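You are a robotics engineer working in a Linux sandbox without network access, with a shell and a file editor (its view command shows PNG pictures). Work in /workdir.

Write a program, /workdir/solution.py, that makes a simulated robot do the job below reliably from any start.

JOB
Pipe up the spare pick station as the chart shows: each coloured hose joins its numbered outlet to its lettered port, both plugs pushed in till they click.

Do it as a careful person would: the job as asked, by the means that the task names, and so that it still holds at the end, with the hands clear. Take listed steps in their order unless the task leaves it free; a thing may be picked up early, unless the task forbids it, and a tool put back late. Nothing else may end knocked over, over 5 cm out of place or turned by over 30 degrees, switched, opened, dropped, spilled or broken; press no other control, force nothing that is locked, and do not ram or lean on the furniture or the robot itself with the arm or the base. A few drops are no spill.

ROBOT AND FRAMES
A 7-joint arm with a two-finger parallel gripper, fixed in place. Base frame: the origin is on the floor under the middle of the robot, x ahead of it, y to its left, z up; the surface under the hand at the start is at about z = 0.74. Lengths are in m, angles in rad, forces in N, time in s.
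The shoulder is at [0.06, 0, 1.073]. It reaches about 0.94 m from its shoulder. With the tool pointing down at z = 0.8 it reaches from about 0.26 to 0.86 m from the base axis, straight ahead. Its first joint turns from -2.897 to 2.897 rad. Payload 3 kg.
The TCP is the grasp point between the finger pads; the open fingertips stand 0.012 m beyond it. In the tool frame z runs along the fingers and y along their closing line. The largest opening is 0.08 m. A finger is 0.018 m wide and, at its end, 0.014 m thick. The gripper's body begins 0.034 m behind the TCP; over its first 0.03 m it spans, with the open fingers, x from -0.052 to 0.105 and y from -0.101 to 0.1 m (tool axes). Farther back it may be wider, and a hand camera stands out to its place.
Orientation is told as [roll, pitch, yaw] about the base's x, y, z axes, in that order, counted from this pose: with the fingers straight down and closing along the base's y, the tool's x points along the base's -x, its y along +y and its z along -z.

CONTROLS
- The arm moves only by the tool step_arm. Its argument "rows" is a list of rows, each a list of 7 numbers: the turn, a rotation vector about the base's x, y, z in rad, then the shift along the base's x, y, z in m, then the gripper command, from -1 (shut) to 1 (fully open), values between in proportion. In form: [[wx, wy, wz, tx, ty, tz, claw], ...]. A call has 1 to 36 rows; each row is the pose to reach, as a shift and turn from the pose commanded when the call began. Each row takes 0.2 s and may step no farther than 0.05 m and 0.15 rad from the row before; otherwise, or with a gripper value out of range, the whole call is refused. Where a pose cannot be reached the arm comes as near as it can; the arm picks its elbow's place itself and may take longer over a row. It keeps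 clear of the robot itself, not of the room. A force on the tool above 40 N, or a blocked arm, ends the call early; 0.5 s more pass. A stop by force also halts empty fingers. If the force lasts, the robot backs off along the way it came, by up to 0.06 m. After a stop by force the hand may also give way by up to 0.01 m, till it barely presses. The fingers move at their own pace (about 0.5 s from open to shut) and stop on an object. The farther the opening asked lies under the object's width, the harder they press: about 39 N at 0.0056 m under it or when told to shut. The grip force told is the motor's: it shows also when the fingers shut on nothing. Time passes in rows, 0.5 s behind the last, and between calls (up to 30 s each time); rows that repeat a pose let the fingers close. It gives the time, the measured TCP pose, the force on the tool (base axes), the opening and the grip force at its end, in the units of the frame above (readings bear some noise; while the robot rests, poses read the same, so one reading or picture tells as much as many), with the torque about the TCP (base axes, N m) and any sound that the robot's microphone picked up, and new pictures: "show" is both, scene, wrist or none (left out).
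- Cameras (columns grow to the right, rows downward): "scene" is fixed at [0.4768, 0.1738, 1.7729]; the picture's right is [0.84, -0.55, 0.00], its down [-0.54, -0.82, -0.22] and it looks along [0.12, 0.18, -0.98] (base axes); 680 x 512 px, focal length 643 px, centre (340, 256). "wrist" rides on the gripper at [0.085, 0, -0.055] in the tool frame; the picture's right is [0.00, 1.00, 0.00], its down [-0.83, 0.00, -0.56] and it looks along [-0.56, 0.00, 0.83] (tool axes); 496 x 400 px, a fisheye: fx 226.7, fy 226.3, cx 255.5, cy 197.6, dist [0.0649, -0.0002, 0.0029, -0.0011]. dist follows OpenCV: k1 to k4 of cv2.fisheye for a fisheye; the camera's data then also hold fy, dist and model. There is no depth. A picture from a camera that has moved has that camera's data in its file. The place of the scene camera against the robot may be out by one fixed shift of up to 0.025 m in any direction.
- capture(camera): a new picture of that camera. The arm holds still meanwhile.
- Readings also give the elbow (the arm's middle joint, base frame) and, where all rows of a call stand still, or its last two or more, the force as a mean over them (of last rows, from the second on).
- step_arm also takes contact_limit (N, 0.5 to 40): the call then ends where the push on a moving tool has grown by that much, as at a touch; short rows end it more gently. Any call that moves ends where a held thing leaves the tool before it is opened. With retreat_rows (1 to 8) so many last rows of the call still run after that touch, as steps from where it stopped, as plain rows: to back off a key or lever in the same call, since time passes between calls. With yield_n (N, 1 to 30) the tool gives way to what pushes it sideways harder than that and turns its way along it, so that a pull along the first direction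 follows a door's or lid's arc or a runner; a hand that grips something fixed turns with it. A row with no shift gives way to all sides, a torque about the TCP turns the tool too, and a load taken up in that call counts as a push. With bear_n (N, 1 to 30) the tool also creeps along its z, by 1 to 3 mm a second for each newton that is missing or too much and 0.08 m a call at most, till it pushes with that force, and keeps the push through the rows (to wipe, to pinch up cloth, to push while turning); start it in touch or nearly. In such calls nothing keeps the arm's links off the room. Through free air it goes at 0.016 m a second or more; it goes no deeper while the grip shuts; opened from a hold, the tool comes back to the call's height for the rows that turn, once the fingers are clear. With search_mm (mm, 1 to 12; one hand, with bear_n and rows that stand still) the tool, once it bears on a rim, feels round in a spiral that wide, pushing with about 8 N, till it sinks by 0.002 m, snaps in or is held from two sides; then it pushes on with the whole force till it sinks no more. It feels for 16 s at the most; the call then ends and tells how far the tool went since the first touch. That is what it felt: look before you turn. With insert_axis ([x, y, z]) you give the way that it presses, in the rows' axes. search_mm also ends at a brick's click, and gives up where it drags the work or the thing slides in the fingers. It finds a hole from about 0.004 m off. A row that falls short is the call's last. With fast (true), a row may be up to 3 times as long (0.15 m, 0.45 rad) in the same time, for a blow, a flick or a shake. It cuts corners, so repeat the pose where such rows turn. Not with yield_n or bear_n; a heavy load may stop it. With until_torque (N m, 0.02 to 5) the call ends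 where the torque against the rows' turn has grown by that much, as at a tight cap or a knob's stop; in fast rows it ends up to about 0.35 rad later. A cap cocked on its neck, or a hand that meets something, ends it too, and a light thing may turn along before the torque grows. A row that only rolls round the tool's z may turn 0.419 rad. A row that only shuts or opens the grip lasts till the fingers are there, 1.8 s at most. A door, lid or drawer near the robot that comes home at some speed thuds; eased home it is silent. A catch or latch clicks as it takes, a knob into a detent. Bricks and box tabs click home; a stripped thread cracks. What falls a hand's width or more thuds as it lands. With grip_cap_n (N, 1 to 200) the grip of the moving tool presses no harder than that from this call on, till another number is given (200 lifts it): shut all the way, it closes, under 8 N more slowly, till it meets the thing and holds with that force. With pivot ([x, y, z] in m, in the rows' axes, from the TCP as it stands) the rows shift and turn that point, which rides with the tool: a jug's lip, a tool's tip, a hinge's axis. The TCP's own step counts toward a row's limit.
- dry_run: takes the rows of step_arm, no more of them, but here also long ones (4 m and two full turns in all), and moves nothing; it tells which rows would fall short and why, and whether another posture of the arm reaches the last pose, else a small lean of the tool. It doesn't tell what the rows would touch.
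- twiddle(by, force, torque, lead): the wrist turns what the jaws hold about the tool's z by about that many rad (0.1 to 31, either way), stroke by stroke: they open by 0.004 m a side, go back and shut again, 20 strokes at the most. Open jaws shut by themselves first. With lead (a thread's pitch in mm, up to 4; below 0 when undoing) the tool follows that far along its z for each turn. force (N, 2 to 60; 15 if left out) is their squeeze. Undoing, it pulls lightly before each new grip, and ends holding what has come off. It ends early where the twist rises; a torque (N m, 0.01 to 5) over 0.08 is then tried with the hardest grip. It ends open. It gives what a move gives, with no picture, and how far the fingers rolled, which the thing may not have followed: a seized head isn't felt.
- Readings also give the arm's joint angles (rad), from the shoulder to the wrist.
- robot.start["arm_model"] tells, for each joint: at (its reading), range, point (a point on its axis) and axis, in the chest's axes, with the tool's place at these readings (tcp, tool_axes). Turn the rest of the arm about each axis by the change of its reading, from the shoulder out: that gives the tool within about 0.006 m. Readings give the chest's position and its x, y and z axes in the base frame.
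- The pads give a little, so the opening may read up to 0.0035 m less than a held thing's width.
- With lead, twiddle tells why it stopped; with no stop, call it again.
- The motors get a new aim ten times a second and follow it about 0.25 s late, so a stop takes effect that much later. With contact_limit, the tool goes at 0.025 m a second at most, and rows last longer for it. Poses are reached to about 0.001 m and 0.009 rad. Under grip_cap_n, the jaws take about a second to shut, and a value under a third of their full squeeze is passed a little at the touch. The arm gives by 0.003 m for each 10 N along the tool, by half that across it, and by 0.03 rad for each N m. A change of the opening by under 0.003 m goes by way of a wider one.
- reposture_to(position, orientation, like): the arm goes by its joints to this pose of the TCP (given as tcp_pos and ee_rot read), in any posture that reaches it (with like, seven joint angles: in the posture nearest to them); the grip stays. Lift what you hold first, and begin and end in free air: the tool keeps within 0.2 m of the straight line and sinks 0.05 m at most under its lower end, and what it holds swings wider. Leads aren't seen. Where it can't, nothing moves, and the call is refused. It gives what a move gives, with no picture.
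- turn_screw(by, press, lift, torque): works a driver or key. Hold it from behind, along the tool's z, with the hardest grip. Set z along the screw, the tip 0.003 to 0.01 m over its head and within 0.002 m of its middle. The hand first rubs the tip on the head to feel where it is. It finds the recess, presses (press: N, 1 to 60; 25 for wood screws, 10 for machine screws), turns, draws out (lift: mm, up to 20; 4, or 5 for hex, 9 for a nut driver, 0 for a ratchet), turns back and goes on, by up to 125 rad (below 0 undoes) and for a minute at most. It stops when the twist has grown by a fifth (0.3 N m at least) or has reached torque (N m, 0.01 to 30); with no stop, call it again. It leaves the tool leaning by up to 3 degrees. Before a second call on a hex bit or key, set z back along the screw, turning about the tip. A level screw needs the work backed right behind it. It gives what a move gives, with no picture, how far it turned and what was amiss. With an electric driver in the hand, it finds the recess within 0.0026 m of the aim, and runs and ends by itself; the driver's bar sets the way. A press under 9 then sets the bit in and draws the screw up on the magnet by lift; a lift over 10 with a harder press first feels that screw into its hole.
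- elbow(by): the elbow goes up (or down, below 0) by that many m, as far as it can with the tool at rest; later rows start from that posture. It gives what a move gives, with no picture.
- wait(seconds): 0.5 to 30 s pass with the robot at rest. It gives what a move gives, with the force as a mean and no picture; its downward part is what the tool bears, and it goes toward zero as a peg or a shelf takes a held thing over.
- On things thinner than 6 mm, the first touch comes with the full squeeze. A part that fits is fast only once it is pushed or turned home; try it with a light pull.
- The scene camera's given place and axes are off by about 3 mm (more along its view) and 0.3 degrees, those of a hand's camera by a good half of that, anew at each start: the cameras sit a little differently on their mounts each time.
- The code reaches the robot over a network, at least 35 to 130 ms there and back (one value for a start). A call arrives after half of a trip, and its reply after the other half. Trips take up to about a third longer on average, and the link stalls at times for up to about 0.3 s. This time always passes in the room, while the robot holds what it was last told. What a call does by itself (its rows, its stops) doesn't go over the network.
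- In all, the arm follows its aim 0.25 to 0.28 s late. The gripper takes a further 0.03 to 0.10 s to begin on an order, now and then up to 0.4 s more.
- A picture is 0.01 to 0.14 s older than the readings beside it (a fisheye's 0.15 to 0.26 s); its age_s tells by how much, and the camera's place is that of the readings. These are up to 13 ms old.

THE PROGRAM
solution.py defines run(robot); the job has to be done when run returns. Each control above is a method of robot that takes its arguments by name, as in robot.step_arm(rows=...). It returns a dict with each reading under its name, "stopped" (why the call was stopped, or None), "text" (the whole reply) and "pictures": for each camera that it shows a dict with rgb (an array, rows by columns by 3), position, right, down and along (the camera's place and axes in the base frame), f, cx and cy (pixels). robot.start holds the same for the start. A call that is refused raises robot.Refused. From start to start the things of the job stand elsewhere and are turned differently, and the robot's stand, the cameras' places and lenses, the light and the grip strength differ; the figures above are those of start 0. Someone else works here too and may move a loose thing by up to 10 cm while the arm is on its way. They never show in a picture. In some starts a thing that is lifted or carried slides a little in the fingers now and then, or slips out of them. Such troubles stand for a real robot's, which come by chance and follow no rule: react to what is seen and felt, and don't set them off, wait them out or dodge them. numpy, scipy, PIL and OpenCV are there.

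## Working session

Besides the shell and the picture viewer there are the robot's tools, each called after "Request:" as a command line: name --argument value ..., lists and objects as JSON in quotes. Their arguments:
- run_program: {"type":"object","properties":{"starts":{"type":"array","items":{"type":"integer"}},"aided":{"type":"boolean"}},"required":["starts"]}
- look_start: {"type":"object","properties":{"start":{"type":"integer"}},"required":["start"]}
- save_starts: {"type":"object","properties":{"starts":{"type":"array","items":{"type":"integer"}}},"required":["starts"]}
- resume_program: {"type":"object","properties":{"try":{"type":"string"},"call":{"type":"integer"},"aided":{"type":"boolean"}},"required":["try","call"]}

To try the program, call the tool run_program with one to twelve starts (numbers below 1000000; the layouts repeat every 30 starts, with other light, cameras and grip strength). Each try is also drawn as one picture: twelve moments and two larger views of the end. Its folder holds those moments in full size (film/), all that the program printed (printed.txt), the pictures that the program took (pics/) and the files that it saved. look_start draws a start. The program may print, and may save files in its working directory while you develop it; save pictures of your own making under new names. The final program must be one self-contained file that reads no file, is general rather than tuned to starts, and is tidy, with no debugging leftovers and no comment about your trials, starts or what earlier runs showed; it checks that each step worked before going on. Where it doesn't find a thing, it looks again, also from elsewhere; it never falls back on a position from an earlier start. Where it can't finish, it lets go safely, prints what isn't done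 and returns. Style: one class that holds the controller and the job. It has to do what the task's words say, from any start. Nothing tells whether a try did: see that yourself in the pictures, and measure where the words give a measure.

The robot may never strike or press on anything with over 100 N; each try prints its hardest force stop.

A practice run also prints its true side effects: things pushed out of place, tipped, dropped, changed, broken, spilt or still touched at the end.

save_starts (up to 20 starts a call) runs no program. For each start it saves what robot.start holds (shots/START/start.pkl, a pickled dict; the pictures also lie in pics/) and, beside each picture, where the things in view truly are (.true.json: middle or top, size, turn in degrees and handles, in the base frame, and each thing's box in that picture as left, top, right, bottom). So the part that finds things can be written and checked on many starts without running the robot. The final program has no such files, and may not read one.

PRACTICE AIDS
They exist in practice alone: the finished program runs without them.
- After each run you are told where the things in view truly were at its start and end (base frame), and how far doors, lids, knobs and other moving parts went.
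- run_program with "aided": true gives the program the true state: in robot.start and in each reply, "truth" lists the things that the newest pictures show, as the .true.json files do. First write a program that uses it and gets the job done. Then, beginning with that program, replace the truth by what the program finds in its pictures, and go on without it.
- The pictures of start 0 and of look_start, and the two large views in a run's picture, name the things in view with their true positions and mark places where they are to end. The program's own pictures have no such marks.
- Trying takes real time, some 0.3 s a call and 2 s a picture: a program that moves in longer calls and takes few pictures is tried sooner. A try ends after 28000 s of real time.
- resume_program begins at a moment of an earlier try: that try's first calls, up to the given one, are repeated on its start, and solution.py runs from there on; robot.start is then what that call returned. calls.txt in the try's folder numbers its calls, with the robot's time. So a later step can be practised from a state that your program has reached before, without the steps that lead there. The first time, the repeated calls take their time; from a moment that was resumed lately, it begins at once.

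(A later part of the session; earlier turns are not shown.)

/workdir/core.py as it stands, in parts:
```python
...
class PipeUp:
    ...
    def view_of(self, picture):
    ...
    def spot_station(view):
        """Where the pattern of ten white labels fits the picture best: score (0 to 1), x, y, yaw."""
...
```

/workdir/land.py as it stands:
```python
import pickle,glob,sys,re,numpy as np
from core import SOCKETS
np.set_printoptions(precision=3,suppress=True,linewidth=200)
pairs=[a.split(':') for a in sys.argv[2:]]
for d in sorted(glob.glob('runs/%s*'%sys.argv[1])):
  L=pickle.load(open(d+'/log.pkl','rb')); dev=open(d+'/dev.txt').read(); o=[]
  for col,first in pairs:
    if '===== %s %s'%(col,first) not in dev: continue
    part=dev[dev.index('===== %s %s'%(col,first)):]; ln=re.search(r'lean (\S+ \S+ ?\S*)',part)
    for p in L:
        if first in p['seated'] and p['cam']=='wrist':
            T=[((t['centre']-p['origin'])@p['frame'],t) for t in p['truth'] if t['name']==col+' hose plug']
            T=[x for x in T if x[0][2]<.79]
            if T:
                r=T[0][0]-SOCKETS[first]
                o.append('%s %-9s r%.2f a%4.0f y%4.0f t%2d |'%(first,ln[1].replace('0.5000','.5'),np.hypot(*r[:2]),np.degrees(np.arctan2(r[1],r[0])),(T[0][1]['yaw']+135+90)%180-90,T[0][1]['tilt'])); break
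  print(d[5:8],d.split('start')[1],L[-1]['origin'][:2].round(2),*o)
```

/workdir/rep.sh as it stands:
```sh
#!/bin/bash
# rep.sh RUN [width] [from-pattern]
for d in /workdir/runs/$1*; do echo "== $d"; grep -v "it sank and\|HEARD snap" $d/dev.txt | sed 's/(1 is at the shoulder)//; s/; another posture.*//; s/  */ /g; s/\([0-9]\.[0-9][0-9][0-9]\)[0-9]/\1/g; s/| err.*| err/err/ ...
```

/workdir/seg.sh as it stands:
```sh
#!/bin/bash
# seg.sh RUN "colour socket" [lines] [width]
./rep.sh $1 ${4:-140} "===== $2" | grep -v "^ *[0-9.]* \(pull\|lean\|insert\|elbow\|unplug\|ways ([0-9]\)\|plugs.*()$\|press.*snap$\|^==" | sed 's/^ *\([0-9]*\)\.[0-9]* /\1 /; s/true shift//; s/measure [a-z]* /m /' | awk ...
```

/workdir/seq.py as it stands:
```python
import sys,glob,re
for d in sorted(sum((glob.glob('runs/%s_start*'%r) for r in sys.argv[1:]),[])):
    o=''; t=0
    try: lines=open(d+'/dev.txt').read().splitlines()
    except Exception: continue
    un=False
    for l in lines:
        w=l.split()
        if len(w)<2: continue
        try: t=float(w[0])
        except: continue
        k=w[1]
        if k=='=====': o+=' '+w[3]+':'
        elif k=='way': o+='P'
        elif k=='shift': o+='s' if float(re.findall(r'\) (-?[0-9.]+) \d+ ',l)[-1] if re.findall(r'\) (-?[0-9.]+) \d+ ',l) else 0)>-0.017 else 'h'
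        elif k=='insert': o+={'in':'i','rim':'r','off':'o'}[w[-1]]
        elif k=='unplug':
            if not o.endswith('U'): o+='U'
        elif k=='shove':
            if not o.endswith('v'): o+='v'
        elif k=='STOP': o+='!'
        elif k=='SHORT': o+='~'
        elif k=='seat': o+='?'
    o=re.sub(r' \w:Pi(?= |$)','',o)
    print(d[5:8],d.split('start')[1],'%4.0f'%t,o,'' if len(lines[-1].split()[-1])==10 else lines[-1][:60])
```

Request:
run_program --starts '[60,56,52,50,42,54,62,64,66,67,69,70]' --aided true

```text
start 60: the program ran to its end; ended at 1504 s after 1422 calls; force stops 0; side effects: none; picture: runs/037_start60/film.png
truly, at the start (base frame, m): blue air hose middle [0.406, 0.483, 0.745]; blue hose plug middle [0.499, 0.589, 0.746], turned -42.0 degrees; blue hose plug middle [0.332, 0.363, 0.746], turned -29.0 degrees; red air hose middle [0.821, 0.116, 0.743]; red hose plug middle [0.902, 0.232, 0.746], turned -37.0 degrees; red hose plug middle [0.733, 0.005, 0.746], turned -37.0 degrees; green air hose middle [0.384, 0.62, 0.743]; green hose plug middle [0.488, 0.716, 0.746], turned -45.0 degrees; green hose plug middle [0.287, 0.517, 0.746], turned -45.0 degrees; yellow air hose middle [0.749, 0.232, 0.743]; yellow hose plug middle [0.816, 0.357, 0.746], turned -30.0 degrees; yellow hose plug middle [0.673, 0.113, 0.746], turned -30.0 degrees; black air hose middle [0.459, 0.516, 0.743]; black hose plug middle [0.593, 0.562, 0.746], turned -67.0 degrees; black hose plug middle [0.326, 0.466, 0.746], turned -71.0 degrees
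truly, at the end (base frame, m): blue air hose middle [0.5, 0.403, 0.858]; blue hose plug middle [0.493, 0.345, 0.806], turned -124.0 degrees; blue hose plug middle [0.561, 0.419, 0.808], turned 114.0 degrees; red air hose middle [0.519, 0.409, 0.87]; red hose plug middle [0.455, 0.384, 0.806], turned -114.0 degrees; red hose plug middle [0.589, 0.391, 0.808], turned 113.0 degrees; green air hose middle [0.679, 0.178, 0.787]; green hose plug middle [0.723, 0.069, 0.748], turned 22.0 degrees; green hose plug middle [0.624, 0.214, 0.802], turned 8.0 degrees; yellow air hose middle [0.615, 0.299, 0.878]; yellow hose plug middle [0.645, 0.334, 0.808], turned -47.0 degrees; yellow hose plug middle [0.596, 0.242, 0.802], turned -7.0 degrees; black air hose middle [0.607, 0.326, 0.863]; black hose plug middle [0.547, 0.292, 0.8], turned 147.0 degrees; black hose plug middle [0.674, 0.306, 0.808], turned 88.0 degrees
Not plugged: green into 3.

start 56: the program ran to its end; ended at 946 s after 555 calls; force stops 0; side effects: none; picture: runs/037_start56/film.png
truly, at the start (base frame, m): blue air hose middle [0.44, 0.578, 0.743]; blue hose plug middle [0.554, 0.662, 0.746], turned -52.0 degrees; blue hose plug middle [0.332, 0.487, 0.746], turned -52.0 degrees; red air hose middle [0.753, 0.16, 0.743]; red hose plug middle [0.843, 0.269, 0.746], turned -42.0 degrees; red hose plug middle [0.656, 0.057, 0.746], turned -42.0 degrees; green air hose middle [0.405, 0.651, 0.743]; green hose plug middle [0.536, 0.706, 0.746], turned -64.0 degrees; green hose plug middle [0.277, 0.592, 0.746], turned -68.0 degrees; yellow air hose middle [0.7, 0.218, 0.743]; yellow hose plug middle [0.786, 0.33, 0.746], turned -40.0 degrees; yellow hose plug middle [0.606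, 0.112, 0.746], turned -40.0 degrees; black air hose middle [0.314, 0.571, 0.743]; black hose plug middle [0.434, 0.645, 0.746], turned -57.0 degrees; black hose plug middle [0.196, 0.492, 0.746], turned -60.0 degrees
truly, at the end (base frame, m): blue air hose middle [0.429, 0.403, 0.842]; blue hose plug middle [0.423, 0.345, 0.806], turned -112.0 degrees; blue hose plug middle [0.49, 0.419, 0.808], turned 112.0 degrees; red air hose middle [0.459, 0.383, 0.874]; red hose plug middle [0.518, 0.391, 0.808], turned 22.0 degrees; red hose plug middle [0.385, 0.384, 0.806], turned -63.0 degrees; green air hose middle [0.528, 0.292, 0.862]; green hose plug middle [0.546, 0.363, 0.808], turned 22.0 degrees; green hose plug middle [0.554, 0.215, 0.802], turned 8.0 degrees; yellow air hose middle [0.539, 0.302, 0.876]; yellow hose plug middle [0.574, 0.334, 0.808], turned -67.0 degrees; yellow hose plug middle [0.525, 0.243, 0.802], turned -8.0 degrees; black air hose middle [0.534, 0.317, 0.871]; black hose plug middle [0.476, 0.292, 0.8], turned 148.0 degrees; black hose plug middle [0.603, 0.306, 0.808], turned 112.0 degrees
All five hoses are plugged in at both ends.

start 52: the program ran to its end; ended at 836 s after 473 calls; force stops 0; side effects: none; picture: runs/037_start52/film.png
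truly, at the start (base frame, m): blue air hose middle [0.316, 0.373, 0.743]; blue hose plug middle [0.428, 0.459, 0.746], turned -50.0 degrees; blue hose plug middle [0.21, 0.279, 0.746], turned -51.0 degrees; red air hose middle [0.687, 0.097, 0.744]; red hose plug middle [0.759, 0.219, 0.746], turned -33.0 degrees; red hose plug middle [0.608, -0.021, 0.746], turned -30.0 degrees; green air hose middle [0.288, 0.488, 0.743]; green hose plug middle [0.381, 0.595, 0.746], turned -39.0 degrees; green hose plug middle [0.202, 0.375, 0.746], turned -39.0 degrees; yellow air hose middle [0.651, 0.043, 0.743]; yellow hose plug middle [0.758, 0.136, 0.746], turned -51.0 degrees; yellow hose plug middle [0.538, -0.042, 0.746], turned -51.0 degrees; black air hose middle [0.298, 0.409, 0.743]; black hose plug middle [0.409, 0.497, 0.746], turned -50.0 degrees; black hose plug middle [0.193, 0.315, 0.746], turned -50.0 degrees; piping chart middle [0.653, 0.481, 0.873], turned -38.0 degrees
truly, at the end (base frame, m): blue air hose middle [0.359, 0.261, 0.856]; blue hose plug middle [0.352, 0.204, 0.806], turned -122.0 degrees; blue hose plug middle [0.419, 0.278, 0.808], turned 112.0 degrees; red air hose middle [0.375, 0.265, 0.87]; red hose plug middle [0.447, 0.25, 0.808], turned -70.0 degrees; red hose plug middle [0.313, 0.242, 0.806], turned 53.0 degrees; green air hose middle [0.461, 0.153, 0.863]; green hose plug middle [0.476, 0.222, 0.808], turned -21.0 degrees; green hose plug middle [0.483, 0.073, 0.802], turned 12.0 degrees; yellow air hose middle [0.481, 0.163, 0.876]; yellow hose plug middle [0.504, 0.193, 0.808], turned -38.0 degrees; yellow hose plug middle [0.455, 0.101, 0.802], turned -7.0 degrees; black air hose middle [0.459, 0.15, 0.87]; black hose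 plug middle [0.405, 0.15, 0.8], turned 35.0 degrees; black hose plug middle [0.533, 0.165, 0.808], turned 113.0 degrees
All five hoses are plugged in at both ends.

start 50: the program ran to its end; ended at 1065 s after 626 calls; force stops 0; side effects: none; picture: runs/037_start50/film.png
truly, at the start (base frame, m): blue air hose middle [0.386, 0.371, 0.743]; blue hose plug middle [0.489, 0.468, 0.746], turned -45.0 degrees; blue hose plug middle [0.289, 0.268, 0.746], turned -45.0 degrees; red air hose middle [0.775, -0.02, 0.743]; red hose plug middle [0.855, 0.096, 0.746], turned -37.0 degrees; red hose plug middle [0.686, -0.131, 0.746], turned -37.0 degrees; green air hose middle [0.332, 0.476, 0.743]; green hose plug middle [0.44, 0.568, 0.746], turned -48.0 degrees; green hose plug middle [0.231, 0.377, 0.746], turned -48.0 degrees; yellow air hose middle [0.72, 0.069, 0.743]; yellow hose plug middle [0.827, 0.162, 0.746], turned -51.0 degrees; yellow hose plug middle [0.607, -0.016, 0.746], turned -51.0 degrees; black air hose middle [0.334, 0.394, 0.743]; black hose plug middle [0.427, 0.501, 0.746], turned -39.0 degrees; black hose plug middle [0.248, 0.281, 0.746], turned -39.0 degrees
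truly, at the end (base frame, m): blue air hose middle [0.429, 0.258, 0.859]; blue hose plug middle [0.423, 0.203, 0.806], turned -112.0 degrees; blue hose plug middle [0.49, 0.278, 0.808], turned 112.0 degrees; red air hose middle [0.451, 0.254, 0.877]; red hose plug middle [0.518, 0.25, 0.809], turned -70.0 degrees; red hose plug middle [0.384, 0.242, 0.806], turned 69.0 degrees; green air hose middle [0.521, 0.151, 0.846]; green hose plug middle [0.546, 0.221, 0.808], turned 22.0 degrees; green hose plug middle [0.554, 0.073, 0.803], turned 8.0 degrees; yellow air hose middle [0.56, 0.152, 0.857]; yellow hose plug middle [0.574, 0.193, 0.809], turned -113.0 degrees; yellow hose plug middle [0.526, 0.101, 0.803], turned -11.0 degrees; black air hose middle [0.533, 0.15, 0.874]; black hose plug middle [0.476, 0.151, 0.8], turned 160.0 degrees; black hose plug middle [0.603, 0.165, 0.808], turned 113.0 degrees
All five hoses are plugged in at both ends.

start 42: the program ran to its end; ended at 821 s after 524 calls; force stops 0; side effects: none; picture: runs/037_start42/film.png
truly, at the start (base frame, m): blue air hose middle [0.255, 0.399, 0.743]; blue hose plug middle [0.358, 0.497, 0.746], turned -44.0 degrees; blue hose plug middle [0.159, 0.295, 0.746], turned -45.0 degrees; red air hose middle [0.69, 0.089, 0.743]; red hose plug middle [0.811, 0.163, 0.746], turned -61.0 degrees; red hose plug middle [0.564, 0.024, 0.746], turned -61.0 degrees; green air hose middle [0.255, 0.517, 0.743]; green hose plug middle [0.348, 0.624, 0.746], turned -39.0 degrees; green hose plug middle [0.169, 0.404, 0.746], turned -39.0 degrees; yellow air hose middle [0.591, 0.123, 0.743]; yellow hose plug middle [0.685, 0.229, 0.746], turned -44.0 degrees; yellow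 hose plug middle [0.49, 0.024, 0.746], turned -44.0 degrees; black air hose middle [0.237, 0.439, 0.743]; black hose plug middle [0.333, 0.543, 0.746], turned -41.0 degrees; black hose plug middle [0.148, 0.329, 0.746], turned -41.0 degrees
truly, at the end (base frame, m): blue air hose middle [0.321, 0.295, 0.856]; blue hose plug middle [0.317, 0.238, 0.808], turned -110.0 degrees; blue hose plug middle [0.384, 0.313, 0.808], turned 114.0 degrees; red air hose middle [0.343, 0.302, 0.872]; red hose plug middle [0.278, 0.278, 0.806], turned -111.0 degrees; red hose plug middle [0.412, 0.285, 0.808], turned 113.0 degrees; green air hose middle [0.426, 0.187, 0.86]; green hose plug middle [0.44, 0.257, 0.808], turned 19.0 degrees; green hose plug middle [0.448, 0.109, 0.802], turned -59.0 degrees; yellow air hose middle [0.447, 0.199, 0.875]; yellow hose plug middle [0.468, 0.228, 0.808], turned -66.0 degrees; yellow hose plug middle [0.419, 0.137, 0.802], turned -8.0 degrees; black air hose middle [0.435, 0.173, 0.851]; black hose plug middle [0.37, 0.186, 0.8], turned 126.0 degrees; black hose plug middle [0.496, 0.2, 0.808], turned 113.0 degrees
All five hoses are plugged in at both ends.

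start 54: the program ran to its end; ended at 750 s after 425 calls; force stops 0; side effects: none; picture: runs/037_start54/film.png
truly, at the start (base frame, m): blue air hose middle [0.335, 0.483, 0.743]; blue hose plug middle [0.422, 0.595, 0.746], turned -36.0 degrees; blue hose plug middle [0.255, 0.366, 0.746], turned -36.0 degrees; red air hose middle [0.666, 0.011, 0.743]; red hose plug middle [0.774, 0.102, 0.746], turned -52.0 degrees; red hose plug middle [0.551, -0.072, 0.746], turned -52.0 degrees; green air hose middle [0.205, 0.5, 0.743]; green hose plug middle [0.316, 0.589, 0.746], turned -49.0 degrees; green hose plug middle [0.101, 0.404, 0.746], turned -49.0 degrees; yellow air hose middle [0.58, 0.109, 0.743]; yellow hose plug middle [0.676, 0.213, 0.746], turned -44.0 degrees; yellow hose plug middle [0.478, 0.011, 0.746], turned -44.0 degrees; black air hose middle [0.299, 0.381, 0.743]; black hose plug middle [0.419, 0.456, 0.746], turned -55.0 degrees; black hose plug middle [0.181, 0.302, 0.746], turned -60.0 degrees; folded teal t-shirt middle [0.008, 0.712, 0.788], turned -45.0 degrees
truly, at the end (base frame, m): blue air hose middle [0.323, 0.298, 0.856]; blue hose plug middle [0.317, 0.239, 0.806], turned -134.0 degrees; blue hose plug middle [0.384, 0.313, 0.809], turned 114.0 degrees; red air hose middle [0.347, 0.278, 0.875]; red hose plug middle [0.277, 0.278, 0.806], turned -112.0 degrees; red hose plug middle [0.412, 0.285, 0.808], turned 112.0 degrees; green air hose middle [0.418, 0.187, 0.85]; green hose plug middle [0.44, 0.257, 0.809], turned 18.0 degrees; green hose plug middle [0.448, 0.108, 0.802], turned 8.0 degrees; yellow air hose middle [0.439, 0.205, 0.871]; yellow hose plug middle [0.469, 0.228, 0.808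], turned -51.0 degrees; yellow hose plug middle [0.42, 0.137, 0.802], turned -9.0 degrees; black air hose middle [0.426, 0.206, 0.871]; black hose plug middle [0.37, 0.186, 0.8], turned 128.0 degrees; black hose plug middle [0.497, 0.2, 0.808], turned 112.0 degrees
All five hoses are plugged in at both ends.

start 62: the program ran to its end; ended at 1350 s after 865 calls; force stops 0; side effects: none; picture: runs/037_start62/film.png
truly, at the start (base frame, m): blue air hose middle [0.305, 0.445, 0.743]; blue hose plug middle [0.412, 0.538, 0.746], turned -47.0 degrees; blue hose plug middle [0.205, 0.345, 0.746], turned -47.0 degrees; red air hose middle [0.746, 0.161, 0.743]; red hose plug middle [0.811, 0.287, 0.746], turned -29.0 degrees; red hose plug middle [0.672, 0.04, 0.746], turned -29.0 degrees; green air hose middle [0.233, 0.512, 0.743]; green hose plug middle [0.343, 0.602, 0.746], turned -49.0 degrees; green hose plug middle [0.129, 0.416, 0.746], turned -49.0 degrees; yellow air hose middle [0.605, 0.145, 0.743]; yellow hose plug middle [0.698, 0.252, 0.746], turned -43.0 degrees; yellow hose plug middle [0.506, 0.044, 0.746], turned -43.0 degrees; black air hose middle [0.283, 0.489, 0.743]; black hose plug middle [0.38, 0.592, 0.746], turned -41.0 degrees; black hose plug middle [0.193, 0.38, 0.746], turned -41.0 degrees; piping chart middle [0.678, 0.516, 0.873], turned -52.0 degrees
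truly, at the end (base frame, m): blue air hose middle [0.374, 0.313, 0.88]; blue hose plug middle [0.352, 0.275, 0.806], turned -146.0 degrees; blue hose plug middle [0.419, 0.349, 0.808], turned 112.0 degrees; red air hose middle [0.377, 0.326, 0.877]; red hose plug middle [0.313, 0.314, 0.806], turned -149.0 degrees; red hose plug middle [0.448, 0.32, 0.808], turned 112.0 degrees; green air hose middle [0.458, 0.221, 0.838]; green hose plug middle [0.476, 0.292, 0.808], turned 69.0 degrees; green hose plug middle [0.483, 0.143, 0.802], turned 7.0 degrees; yellow air hose middle [0.495, 0.206, 0.85]; yellow hose plug middle [0.505, 0.264, 0.808], turned -73.0 degrees; yellow hose plug middle [0.455, 0.172, 0.803], turned -12.0 degrees; black air hose middle [0.469, 0.196, 0.856]; black hose plug middle [0.405, 0.221, 0.8], turned 39.0 degrees; black hose plug middle [0.532, 0.235, 0.808], turned -159.0 degrees
All five hoses are plugged in at both ends.

start 64: the program ran to its end; ended at 812 s after 489 calls; force stops 0; side effects: none; picture: runs/037_start64/film.png
truly, at the start (base frame, m): blue air hose middle [0.343, 0.573, 0.743]; blue hose plug middle [0.454, 0.661, 0.746], turned -50.0 degrees; blue hose plug middle [0.239, 0.477, 0.746], turned -49.0 degrees; red air hose middle [0.716, 0.142, 0.743]; red hose plug middle [0.825, 0.232, 0.746], turned -53.0 degrees; red hose plug middle [0.6, 0.06, 0.746], turned -53.0 degrees; green air hose middle [0.228, 0.602, 0.743]; green hose plug middle [0.333, 0.698, 0.746], turned -46.0 degrees; green hose plug middle [0.13, 0.5, 0.746], turned -46.0 degrees; yellow air hose middle [0.635, 0.19, 0.743]; yellow hose plug middle [0.738, 0.287, 0.746], turned -49.0 degrees; yellow hose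 plug middle [0.526, 0.1, 0.746], turned -49.0 degrees; black air hose middle [0.291, 0.492, 0.743]; black hose plug middle [0.401, 0.58, 0.746], turned -53.0 degrees; black hose plug middle [0.198, 0.387, 0.746], turned -40.0 degrees
truly, at the end (base frame, m): blue air hose middle [0.358, 0.404, 0.856]; blue hose plug middle [0.352, 0.345, 0.806], turned -127.0 degrees; blue hose plug middle [0.419, 0.419, 0.809], turned 112.0 degrees; red air hose middle [0.375, 0.418, 0.862]; red hose plug middle [0.313, 0.384, 0.806], turned -108.0 degrees; red hose plug middle [0.447, 0.391, 0.808], turned 112.0 degrees; green air hose middle [0.452, 0.294, 0.849]; green hose plug middle [0.475, 0.363, 0.809], turned -22.0 degrees; green hose plug middle [0.483, 0.214, 0.802], turned 7.0 degrees; yellow air hose middle [0.484, 0.303, 0.876]; yellow hose plug middle [0.504, 0.334, 0.809], turned -23.0 degrees; yellow hose plug middle [0.455, 0.243, 0.802], turned -8.0 degrees; black air hose middle [0.476, 0.273, 0.845]; black hose plug middle [0.405, 0.292, 0.8], turned 128.0 degrees; black hose plug middle [0.532, 0.306, 0.809], turned 113.0 degrees
All five hoses are plugged in at both ends.

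start 66: the program ran to its end; ended at 688 s after 419 calls; force stops 0; side effects: none; picture: runs/037_start66/film.png
truly, at the start (base frame, m): blue air hose middle [0.39, 0.462, 0.743]; blue hose plug middle [0.492, 0.561, 0.746], turned -44.0 degrees; blue hose plug middle [0.296, 0.357, 0.746], turned -44.0 degrees; red air hose middle [0.762, 0.033, 0.743]; red hose plug middle [0.862, 0.133, 0.746], turned -47.0 degrees; red hose plug middle [0.655, -0.06, 0.746], turned -47.0 degrees; green air hose middle [0.335, 0.564, 0.743]; green hose plug middle [0.439, 0.661, 0.746], turned -45.0 degrees; green hose plug middle [0.239, 0.461, 0.746], turned -45.0 degrees; yellow air hose middle [0.725, 0.162, 0.743]; yellow hose plug middle [0.803, 0.28, 0.746], turned -36.0 degrees; yellow hose plug middle [0.638, 0.05, 0.746], turned -36.0 degrees; black air hose middle [0.335, 0.488, 0.743]; black hose plug middle [0.446, 0.576, 0.746], turned -50.0 degrees; black hose plug middle [0.23, 0.394, 0.746], turned -50.0 degrees
truly, at the end (base frame, m): blue air hose middle [0.43, 0.331, 0.857]; blue hose plug middle [0.423, 0.274, 0.806], turned -116.0 degrees; blue hose plug middle [0.49, 0.349, 0.808], turned 114.0 degrees; red air hose middle [0.449, 0.336, 0.872]; red hose plug middle [0.384, 0.313, 0.806], turned -134.0 degrees; red hose plug middle [0.518, 0.32, 0.808], turned 114.0 degrees; green air hose middle [0.529, 0.224, 0.862]; green hose plug middle [0.546, 0.292, 0.808], turned -18.0 degrees; green hose plug middle [0.554, 0.144, 0.802], turned 7.0 degrees; yellow air hose middle [0.563, 0.226, 0.876]; yellow hose plug middle [0.575, 0.264, 0.808], turned -22.0 degrees; yellow hose plug middle [0.526, 0.172, 0.802], turned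 -7.0 degrees; black air hose middle [0.535, 0.21, 0.869]; black hose plug middle [0.476, 0.222, 0.8], turned 132.0 degrees; black hose plug middle [0.603, 0.235, 0.808], turned 112.0 degrees
All five hoses are plugged in at both ends.

start 67: the program ran to its end; ended at 788 s after 477 calls; force stops 0; side effects: none; picture: runs/037_start67/film.png
truly, at the start (base frame, m): blue air hose middle [0.386, 0.371, 0.743]; blue hose plug middle [0.479, 0.477, 0.746], turned -39.0 degrees; blue hose plug middle [0.3, 0.259, 0.746], turned -39.0 degrees; red air hose middle [0.764, -0.021, 0.743]; red hose plug middle [0.834, 0.102, 0.746], turned -32.0 degrees; red hose plug middle [0.685, -0.138, 0.746], turned -32.0 degrees; green air hose middle [0.382, 0.493, 0.743]; green hose plug middle [0.504, 0.564, 0.746], turned -58.0 degrees; green hose plug middle [0.264, 0.415, 0.746], turned -58.0 degrees; yellow air hose middle [0.679, 0.089, 0.743]; yellow hose plug middle [0.76, 0.205, 0.746], turned -37.0 degrees; yellow hose plug middle [0.589, -0.021, 0.746], turned -37.0 degrees; black air hose middle [0.322, 0.438, 0.743]; black hose plug middle [0.445, 0.509, 0.746], turned -58.0 degrees; black hose plug middle [0.205, 0.359, 0.746], turned -58.0 degrees
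truly, at the end (base frame, m): blue air hose middle [0.429, 0.261, 0.86]; blue hose plug middle [0.423, 0.204, 0.806], turned -133.0 degrees; blue hose plug middle [0.49, 0.278, 0.808], turned 112.0 degrees; red air hose middle [0.444, 0.266, 0.871]; red hose plug middle [0.518, 0.25, 0.809], turned -68.0 degrees; red hose plug middle [0.384, 0.243, 0.806], turned 50.0 degrees; green air hose middle [0.519, 0.148, 0.844]; green hose plug middle [0.546, 0.221, 0.808], turned 22.0 degrees; green hose plug middle [0.554, 0.073, 0.802], turned 8.0 degrees; yellow air hose middle [0.56, 0.156, 0.876]; yellow hose plug middle [0.574, 0.193, 0.808], turned -23.0 degrees; yellow hose plug middle [0.526, 0.101, 0.802], turned -7.0 degrees; black air hose middle [0.542, 0.131, 0.843]; black hose plug middle [0.476, 0.151, 0.801], turned 156.0 degrees; black hose plug middle [0.603, 0.165, 0.808], turned 112.0 degrees
All five hoses are plugged in at both ends.

start 69: the program ran to its end; ended at 715 s after 419 calls; force stops 0; side effects: none; picture: runs/037_start69/film.png
truly, at the start (base frame, m): blue air hose middle [0.298, 0.363, 0.743]; blue hose plug middle [0.405, 0.456, 0.746], turned -47.0 degrees; blue hose plug middle [0.197, 0.264, 0.746], turned -47.0 degrees; red air hose middle [0.703, 0.017, 0.743]; red hose plug middle [0.77, 0.142, 0.746], turned -30.0 degrees; red hose plug middle [0.628, -0.103, 0.746], turned -30.0 degrees; green air hose middle [0.233, 0.441, 0.743]; green hose plug middle [0.329, 0.545, 0.746], turned -41.0 degrees; green hose plug middle [0.144, 0.331, 0.746], turned -41.0 degrees; yellow air hose middle [0.651, 0.102, 0.743]; yellow hose plug middle [0.755, 0.198, 0.746], turned -49.0 degrees; yellow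 hose plug middle [0.54, 0.013, 0.746], turned -49.0 degrees; black air hose middle [0.309, 0.475, 0.743]; black hose plug middle [0.415, 0.569, 0.746], turned -46.0 degrees; black hose plug middle [0.209, 0.374, 0.746], turned -47.0 degrees; piping chart middle [0.668, 0.469, 0.873], turned -56.0 degrees
truly, at the end (base frame, m): blue air hose middle [0.358, 0.26, 0.857]; blue hose plug middle [0.352, 0.204, 0.806], turned -128.0 degrees; blue hose plug middle [0.419, 0.278, 0.808], turned 112.0 degrees; red air hose middle [0.379, 0.259, 0.876]; red hose plug middle [0.313, 0.243, 0.806], turned -153.0 degrees; red hose plug middle [0.447, 0.25, 0.808], turned 114.0 degrees; green air hose middle [0.446, 0.147, 0.833]; green hose plug middle [0.475, 0.221, 0.809], turned 23.0 degrees; green hose plug middle [0.482, 0.073, 0.803], turned 8.0 degrees; yellow air hose middle [0.489, 0.155, 0.877]; yellow hose plug middle [0.504, 0.193, 0.808], turned -23.0 degrees; yellow hose plug middle [0.455, 0.101, 0.802], turned -9.0 degrees; black air hose middle [0.472, 0.134, 0.846]; black hose plug middle [0.405, 0.15, 0.8], turned 82.0 degrees; black hose plug middle [0.532, 0.165, 0.809], turned 113.0 degrees
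All five hoses are plugged in at both ends.

start 70: the program ran to its end; ended at 713 s after 421 calls; force stops 0; side effects: none; picture: runs/037_start70/film.png
truly, at the start (base frame, m): blue air hose middle [0.279, 0.476, 0.743]; blue hose plug middle [0.391, 0.563, 0.746], turned -50.0 degrees; blue hose plug middle [0.174, 0.381, 0.746], turned -50.0 degrees; red air hose middle [0.655, 0.12, 0.743]; red hose plug middle [0.773, 0.198, 0.746], turned -58.0 degrees; red hose plug middle [0.531, 0.05, 0.746], turned -58.0 degrees; green air hose middle [0.221, 0.566, 0.743]; green hose plug middle [0.314, 0.673, 0.746], turned -39.0 degrees; green hose plug middle [0.136, 0.453, 0.746], turned -39.0 degrees; yellow air hose middle [0.672, 0.232, 0.743]; yellow hose plug middle [0.769, 0.335, 0.746], turned -45.0 degrees; yellow hose plug middle [0.568, 0.136, 0.746], turned -45.0 degrees; black air hose middle [0.236, 0.514, 0.743]; black hose plug middle [0.336, 0.615, 0.746], turned -43.0 degrees; black hose plug middle [0.143, 0.408, 0.746], turned -43.0 degrees; control box middle [0.682, -0.117, 0.765], turned -48.0 degrees
truly, at the end (base frame, m): blue air hose middle [0.322, 0.367, 0.858]; blue hose plug middle [0.317, 0.309, 0.806], turned -116.0 degrees; blue hose plug middle [0.384, 0.384, 0.808], turned 112.0 degrees; red air hose middle [0.343, 0.374, 0.871]; red hose plug middle [0.278, 0.348, 0.806], turned -148.0 degrees; red hose plug middle [0.412, 0.356, 0.808], turned 112.0 degrees; green air hose middle [0.416, 0.258, 0.852]; green hose plug middle [0.44, 0.328, 0.809], turned -22.0 degrees; green hose plug middle [0.448, 0.179, 0.803], turned 8.0 degrees; yellow air hose middle [0.453, 0.262, 0.877]; yellow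 hose plug middle [0.468, 0.299, 0.808], turned -22.0 degrees; yellow hose plug middle [0.42, 0.208, 0.802], turned -9.0 degrees; black air hose middle [0.437, 0.238, 0.847]; black hose plug middle [0.37, 0.257, 0.8], turned 128.0 degrees; black hose plug middle [0.497, 0.271, 0.808], turned 112.0 degrees
All five hoses are plugged in at both ends.
```

```bash
cd /workdir && python3 seq.py 037; python3 land.py 037 black:5 green:E yellow:D | cut -c1-150; grep -l leant runs/037*/dev.txt; ./seg.sh 037_start60 "green 3" 28 170; grep -A22 "===== blue B" runs/037_start42/dev.txt | grep "press\|pull\|shove\|HEARD\|insert" | cut -c1-200
```

```text
037 42  818  1:sPi 2:Prri E:PrrroPi C:ssPi 
037 50 1062  1:sPi 2:~Pi A:PPi 3:hhhhhhhUi C:Ui 
037 52  833  1:sPi A:sPi 4:PPi C:Ui C:sPi 
037 54  747  D:sPi E:sPi 3:hPi 5:sPi 
037 56  943  1:Prri 2:PrrrosPi A:hhPi B:P!Pi E:Prri 4:PPi 5:Prri 
037 60 1501  1:Pi~ 2:Pi~ D:sPi E:sPi 3:sPPPPPPUi 3:PPPPPPPUi 3:PPPPPPP 4:Pi~ 5:Pi~ 1501.4 seated 12ABDE45C
037 62 1346  1:sPi A:Piv D:sPi E:Prri 3:hhhhhPrrroPi 4:sPriv 5:PrrroPrrrri C:PosssPi 
037 64  809  E:sPi 3:sPi 5:sPi C:sPi 
037 66  685  E:sPi 4:PPi 
037 67  785  1:sPi 2:~Pi D:sPi E:sPi 5:sPi 
037 69  712  1:sPi B:PPi 3:PPi C:sPi 
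037 70  710  1:sPi C:sPi 
037 42 [0.4  0.22] 5 45 1 -18  r0.18 a -42 y -16 t84 | E 300 1 -15 r0.17 a  -1 y -46 t90 | D 285 1 2   r0.18 a  26 y -13 t87 |
037 50 [0.51 0.19] 5 45 1 -34  r0.15 a -65 y -10 t75 | E 300 1 -15 r0.13 a  33 y -42 t83 | D 285 1 2   r0.18 a  24 y -17 t90 |
037 52 [0.44 0.19] 5 45 1 -22  r0.15 a -66 y -65 t65 | E 300 1 -15 r0.17 a  17 y -15 t89 | D 285 1 2   r0.20 a  23 y  -6 t90 |
037 54 [0.4  0.22] 5 45 1 -18  r0.18 a -22 y   8 t89 | E 300 1 -15 r0.17 a  21 y -74 t84 | D 285 1 2   r0.20 a  23 y  -2 t74 |
037 56 [0.51 0.33] 5 45 1 -34  r0.20 a -50 y -22 t72 | E 300 1 -15 r0.15 a  16 y -28 t89 | D 285 1 2   r0.20 a  22 y   3 t74 |
037 60 [0.58 0.33] 5 20 1 -46  r0.20 a -73 y -50 t81 | E 300 1 -15 r0.18 a  22 y  13 t84 | D 285 1 2   r0.19 a  24 y -10 t90 |
037 62 [0.44 0.26] 5 45 1 -18  r0.15 a -42 y -87 t58 | E 300 1 -15 r0.14 a  23 y -38 t84 | D 285 1 2   r0.20 a  19 y  -9 t90 |
037 64 [0.44 0.33] 5 45 1 -18  r0.16 a -53 y  -6 t58 | E 300 1 -15 r0.18 a  37 y  14 t86 | D 285 1 2   r0.19 a  25 y  -7 t89 |
037 66 [0.51 0.26] 5 45 1 -34  r0.17 a -58 y -15 t52 | E 300 1 -15 r0.12 a  47 y  39 t72 | D 285 1 2   r0.18 a  24 y -19 t90 |
037 67 [0.51 0.19] 5 45 1 -34  r0.21 a -53 y -26 t75 | E 300 1 -15 r0.15 a  18 y -18 t90 | D 285 1 2   r0.20 a  25 y   7 t74 |
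037 69 [0.44 0.19] 5 45 1 -22  r0.08 a  73 y -53 t75 | E 300 1 -15 r0.16 a  15 y -22 t90 | D 285 1 2   r0.19 a  31 y  -2 t85 |
037 70 [0.41 0.29] 5 45 1 -18  r0.18 a -42 y -13 t84 | E 300 1 -15 r0.18 a  30 y   3 t88 | D 285 1 2   r0.19 a  15 y -22 t88 |
503 ===== green 3
507 plugs green .240 .030 (([.273 .016] [ .996 -.09 ]) ([.17 .028] [-.999 -.052]))
511 m err [ 1.1 -.3 -1.9] yaw -17.7 z .745 pitch -10.4 lk .96
511 ways ()
511 shift [ .313 -.104] [ .966 -.259] 90.000 (False 0) .007 4 .040 .162
531 plugs green .240 .030 (([ .28 -.064] [ .82 -.572]))
535 m err [ 1.9 -.6 -1.2] yaw .4 z .744 pitch -2.9 lk .95
535 way 51.000 7.427 .019 .029
544 flat True -.000 [-.47 -1.07 8.97]
545 gauge green -.000 .817 off .2 True  [-1.8 -.3 -.3] w .010 tilt 90
(dry x10) 565 plugs green .240 .030 (([ .282 -.045] [ .862 -.506]))
570 m err [ 1.3 -.5 -1.6] yaw 31.6 z .747 pitch -16.1 lk .94
570 way 51.000 .000 .042 .053
577 flat False .000 [-.03 -.14 1.64]
578 gauge green -.000 .684 off .0 True  [-1.4 -. 1.3] w .009 tilt 76
(dry x10) 595 plugs green .240 .030 (([ .273 -.059] [ .844 -.537]))
600 m err [ 1.9 -.2 -1.2] yaw 31.1 z .747 pitch -16.8 lk .94
600 way 51.000 .000 .042 .058
606 flat False .001 [-.02 .26 .29]
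607 gauge green -.000 .667 off -.2 True  [-1.5 -.2 .4] w .009 tilt 75
(dry x10) 623 plugs green .240 .030 (([ .291 -.062] [ .906 -.424]))
630 m err [ 1.1 -.6 -.4] yaw 38.4 z .753 pitch -33.8 lk .95
630 way 51.000 .000 .058 .095
638 flat False .000 [-.1 . -.04]
639 gauge green -.000 .612 off -.2 True  [-.8 -. .9] w .009 tilt 57
(dry x10) 656 plugs green .240 .030 (([ .288 -.06 ] [ .9 -.436]))
662 m err [ .9 -.6 -1.1] yaw 33.6 z .752 pitch -32.8 lk .95
662 way 51.000 .000 .057 .092
 320.6    HEARD snap
 321.8 press 3/2.5[2 1 4] 6/5.2[1 0 8] 8/6.6[ 1 -2 14] 11/9.3[ 2  0 13]snap
 321.8 pull -1.0600 0.0000 None
 323.0 pull 12.2000 0.0007 None
 323.9 insert B 0.0000 0.0000 in
```

```bash
cd /workdir && awk '/===== green 3/{f=1} f' runs/037_start60/dev.txt | grep dry | head -10 | cut -c1-130; for d in runs/030_start0 runs/037_start60; do echo $d; grep "=====\| way \| lean \|SHORT" $d/dev.txt | cut -c8-60 | tr '\n' ';' | sed 's/=====/\n/g' | cut -c1-200; done; python3 - <<'E'
import pickle,glob,numpy as np
L=pickle.load(open('runs/037_start42/log.pkl','rb'))
print([(round(p['t']),round(t['centre'][2],4),t['tilt']) for p in L for t in p['truth'] if t['name']=='blue hose plug' and abs(t['centre'][0]-.317)<.004 and t['centre'][2]>.79][::4])
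import json,collections
C=collections.Counter()
for k in range(30):
    T=json.load(open(glob.glob('shots/%d/pics/*scene.true.json'%k)[0]))
import core
a=core.PipeUp.__new__(core.PipeUp)
for k in range(30):
    S=pickle.load(open('shots/%d/start.pkl'%k,'rb'))
    class R: start=S
    a=core.PipeUp(R); s=max(a.spot_station(a.view_of(p)) for p in S['pictures'].values()); C[(round(s[1]/.0354)*.0354).__round__(2),(round((s[2]-.33)/.0354)*.0354+.33).__round__(2)]+=1
    print(k,round(s[1],2),round(s[2],2),end=' | ')
E
```

```text
 548.9    dry 8 row 5, 6, 7, 8 (row 5: the arm is stretched; short by 0.007 m and 0.227 rad; no clear posture reaches the last
 548.9    dry 7 row 4, 5, 6, 7 (row 4: the arm is stretched; short by 0.005 m and 0.175 rad; no clear posture reaches the last
 548.9    dry 8 row 5, 6, 7, 8 (row 5: the arm is stretched; short by 0.008 m and 0.262 rad; no clear posture reaches the last
 548.9    dry 7 row 4, 5, 6, 7 (row 4: the arm is stretched; short by 0.004 m and 0.105 rad; no clear posture reaches the last
 548.9    dry 8 row 5, 6, 7, 8 (row 5: the arm is stretched; short by 0.01 m and 0.314 rad; no clear posture reaches the last 
 548.9    dry 8 row 5, 6, 7, 8 (row 5: the arm is stretched; short by 0.01 m and 0.332 rad; no clear posture reaches the last 
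 548.9    dry 8 row 5, 6, 7, 8 (row 5: the arm is stretched; short by 0.012 m and 0.349 rad; no clear posture reaches the last
 548.9    dry 8 row 5, 6, 7, 8 (row 5: the arm is stretched; short by 0.01 m and 0.349 rad; no clear posture reaches the last 
 548.9    dry 8 row 5, 6, 7, 8 (row 5: the arm is stretched; short by 0.012 m and 0.384 rad; no clear posture reaches the last
 548.9    dry 9 row 6, 7, 8, 9 (row 6: the arm is stretched; short by 0.013 m and 0.401 rad; no clear posture reaches the last
runs/030_start0

 blue 1;way 44.0000 -21.2522 0.0049;lean 45 1;
 red 2;way 44.0000 0.0000 0.0096;lean 45 0;   SHORT 0.0166 0.0020 [ 0.4   1.36  0.38  0.47  0.04;
 red A;way 51.0000 18.8963 0.0235;lean 320 0;
 blue B;way 51.0000 0.0000 0.0395;lean 315 0;
 yellow D;way 44.0000 0.0000 0.0104;lean 290 1;
 green E;way 44.0000 0.0000 0.0104;lean 300 1;
 green 3;way 51.0000 7.4275 0.0140;way 51.0000 7.4275 0.0167;way 51.0000 7.4275 0.0165;way 51.0000 0.0000 0.0145;way 51.0000 0.0000 0.0130;way 44.0000 7.4275 0.0104;lean 35 0;   SHORT 0.0233 0.0105 [ 
 yellow 4;way 51.0000 0.0000 0.0122;lean 20 0;   SHORT 0.0315 0.0028 [ 0.21  1.46  0.43  0.43  0.21;
 black 5;way 44.0000 7.4275 0.0088;lean 20 0;   SHORT 0.0270 0.0099 [ 0.26  1.4   0.1   0.45  0.4 ;
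 black C;
runs/037_start60

 blue 1;way 44.0000 -21.2522 0.0051 0.1112;lean 45 1 -164;   SHORT 0.0150 0.0068 [ 0.51  1.38  0.12  0.46  0.3 ;
 red 2;way 44.0000 0.0000 0.0091 0.0865;lean 45 1 178;   SHORT 0.0277 0.0073 [ 0.44  1.39  0.21  0.47  0.18;
 red A;way 51.0000 0.0000 0.0347 0.1030;lean 320 0 0;
 blue B;way 51.0000 0.0000 0.0415 0.1016;lean 315 0 0;
 yellow D;way 44.0000 0.0000 0.0104 0.0737;lean 285 1 2;
 green E;way 44.0000 0.0000 0.0104 0.0889;lean 300 1 -15;
 green 3;way 51.0000 7.4275 0.0190 0.0291;way 51.0000 0.0000 0.0424 0.0531;way 51.0000 0.0000 0.0428 0.0583;way 51.0000 0.0000 0.0582 0.0953;way 51.0000 0.0000 0.0575 0.0924;way 51.0000 0.0000 0.0431 
 green 3;way 51.0000 0.0000 0.0486 0.0778;way 51.0000 0.0000 0.0155 0.0728;way 51.0000 0.0000 0.0130 0.0751;way 51.0000 0.0000 0.0382 0.0663;way 51.0000 0.0000 0.0578 0.0950;way 51.0000 0.0000 0.0508 
 green 3;way 51.0000 0.0000 0.0419 0.0837;way 51.0000 0.0000 0.0574 0.0979;way 51.0000 0.0000 0.0581 0.1001;way 51.0000 -10.0603 0.0517 0.1041;way 51.0000 5.2536 0.0575 0.0996;way 51.0000 0.0000 0.050
 yellow 4;way 51.0000 21.2522 0.0093 0.0294;lean 20 0 0;   SHORT 0.0277 0.0017 [ 0.18  1.45  0.49  0.48  0.15;
 black 5;way 44.0000 7.4275 0.0082 0.0784;lean 20 1 -46;   SHORT 0.0321 0.0100 [ 0.37  1.41 -0.31  0.45  0.78;
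 black C;way 51.0000 0.0000 0.0089 0.0997;lean 285 0 0;
[(313, 0.864, 4), (351, 0.808, 3), (406, 0.808, 3), (484, 0.808, 3), (525, 0.808, 3), (566, 0.808, 3), (605, 0.808, 3), (656, 0.808, 3), (698, 0.808, 3), (745, 0.808, 3), (774, 0.808, 3), (821, 0.808, 3)]
0 0.58 0.33 | 1 0.54 0.35 | 2 0.46 0.25 | 3 0.51 0.33 | 4 0.45 0.33 | 5 0.44 0.18 | 6 0.52 0.26 | 7 0.53 0.18 | 8 0.49 0.14 | 9 0.44 0.19 | 10 0.39 0.31 | 11 0.49 0.23 | 12 0.41 0.2 | 13 0.54 0.29 | 14 0.51 0.32 | 15 0.55 0.29 | 16 0.43 0.2 | 17 0.45 0.18 | 18 0.42 0.3 | 19 0.44 0.2 | 20 0.51 0.19 | 21 0.51 0.25 | 22 0.43 0.18 | 23 0.44 0.26 | 24 0.41 0.22 | 25 0.44 0.35 | 26 0.5 0.33 | 27 0.5 0.32 | 28 0.47 0.29 | 29 0.51 0.33 | 
```

```bash
cd /workdir && ./seg.sh 037_start50 "green 3" 16 150 | grep -v " m \|ways"; ./seg.sh 037_start62 "green 3" 22 150 | grep -v " m \|ways"; grep -v "^[a-zA-Z]" runs/037_start50/calls_dev.txt | awk -v t=$(grep -m1 -A8 "===== green 3" runs/037_start50/dev.txt | grep -m1 shift | awk '{print $1}') '$1>t && $1<t+16' | cut -c1-100; grep STOP runs/037*/dev.txt | cut -c1-200
```

```text
464 ===== green 3
468 plugs green .240 .030 (([.216 .018] [ .922 -.387]))
477 hose ([.182 .032 .751] [.154 .041 .757] [.126 .044 .767] [.105 .039 .787])
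477 shift [ .313 -.104] [ .966 -.259] 90.000 (False 0) -.027 4 .010 .314
497 plugs green .240 .030 (([ .28 -.098] [ .797 -.604]))
509 hose ([ .252 -.074 .751] [ .229 -.055 .757] [ .205 -.038 .763] [ .182 -.025 .776])
509 shift [ .319 -.032] [.996 .087] 90.000 (False 0) -.027 4 .049 1.091
528 plugs green .240 .030 (([ .302 -.039] [ .973 -.231]))
537 hose ([ .266 -.031 .75 ] [ .238 -.023 .758] [ .21 -.015 .765] [ .184 -.01 .778])
537 shift [ .313 -.104] [ .966 -.259] 90.000 (False 0) -.037 4 .050 .314
522 ===== green 3
526 plugs green .240 .030 (([.241 .007] [ .927 -.374]))
537 hose ([.207 .021 .749] [.179 .031 .752] [.15 .036 .758] [.127 .035 .776])
537 shift [ .313 -.104] [ .966 -.259] 90.000 (False 0) -.037 4 .012 .269
559 plugs green .240 .030 (([ .282 -.101] [ .843 -.539]))
574 hose ([ .252 -.077 .75 ] [ .228 -.06 .753] [ .205 -.042 .76 ] [ .182 -.029 .775])
574 shift [ .319 -.032] [.996 .087] 90.000 (False 0) -.027 4 .048 .812
593 plugs green .240 .030 (([ .295 -.035] [ .96 -.279]))
605 hose ([ .258 -.027 .747] [ .229 -.019 .752] [ .202 -.011 .758] [ .176 -.007 .773])
605 shift [ .318 -.076] [ .993 -.122] 90.000 (False 0) -.037 4 .043 .306
626 plugs green .240 .030 (([ .291 -.075] [ .881 -.474]))
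637 hose ([ .257 -.058 .747] [ .231 -.044 .75 ] [ .207 -.03 .76 ] [ .182 -.021 .774])
637 shift [ .315 -.003] [.974 .225] 90.000 (False 0) -.027 4 .042 1.072
662 plugs green .240 .030 (([ .303 -.011] [ .992 -.123]))
 479.9 4 [0.191 0.027 0.797] F [0.0, -0.1, 0.0] w 0.0193 q [-0.09  0.63  0.18  1.94  0.01  0.64 -2.0
 482.8 8 [0.192 0.028 0.755] F [-0.6, 0.4, 0.2] w 0.0193 q [-0.08  0.73  0.18  1.9  -0.01  0.57 -2. 
 484.2 3 [0.192 0.028 0.755] F [0.14, -0.19, 0.27] w 0.0034 q [-0.08  0.72  0.18  1.9  -0.01  0.57 -
 486.7 9 [ 0.284 -0.096  0.784] F [-2.5, 5.6, 1.9] w 0.0034 q [-0.22  0.6   0.08  2.04 -0.07  0.51 -
 488.5 2 [ 0.282 -0.094  0.759] F [-6.2, 10.9, 4.7] w 0.0034 q [-0.22  0.66  0.08  2.02 -0.08  0.47 
 491.6 2 [ 0.279 -0.094  0.759] F [-0.05, -0.1, -0.14] w 0.0194 q [-0.22  0.65  0.08  2.03 -0.08  0.
runs/037_start56/dev.txt: 491.1    STOP stopped in row 5: the force on the tool changed by as much as was asked; the commanded pose now lies on the ro
```

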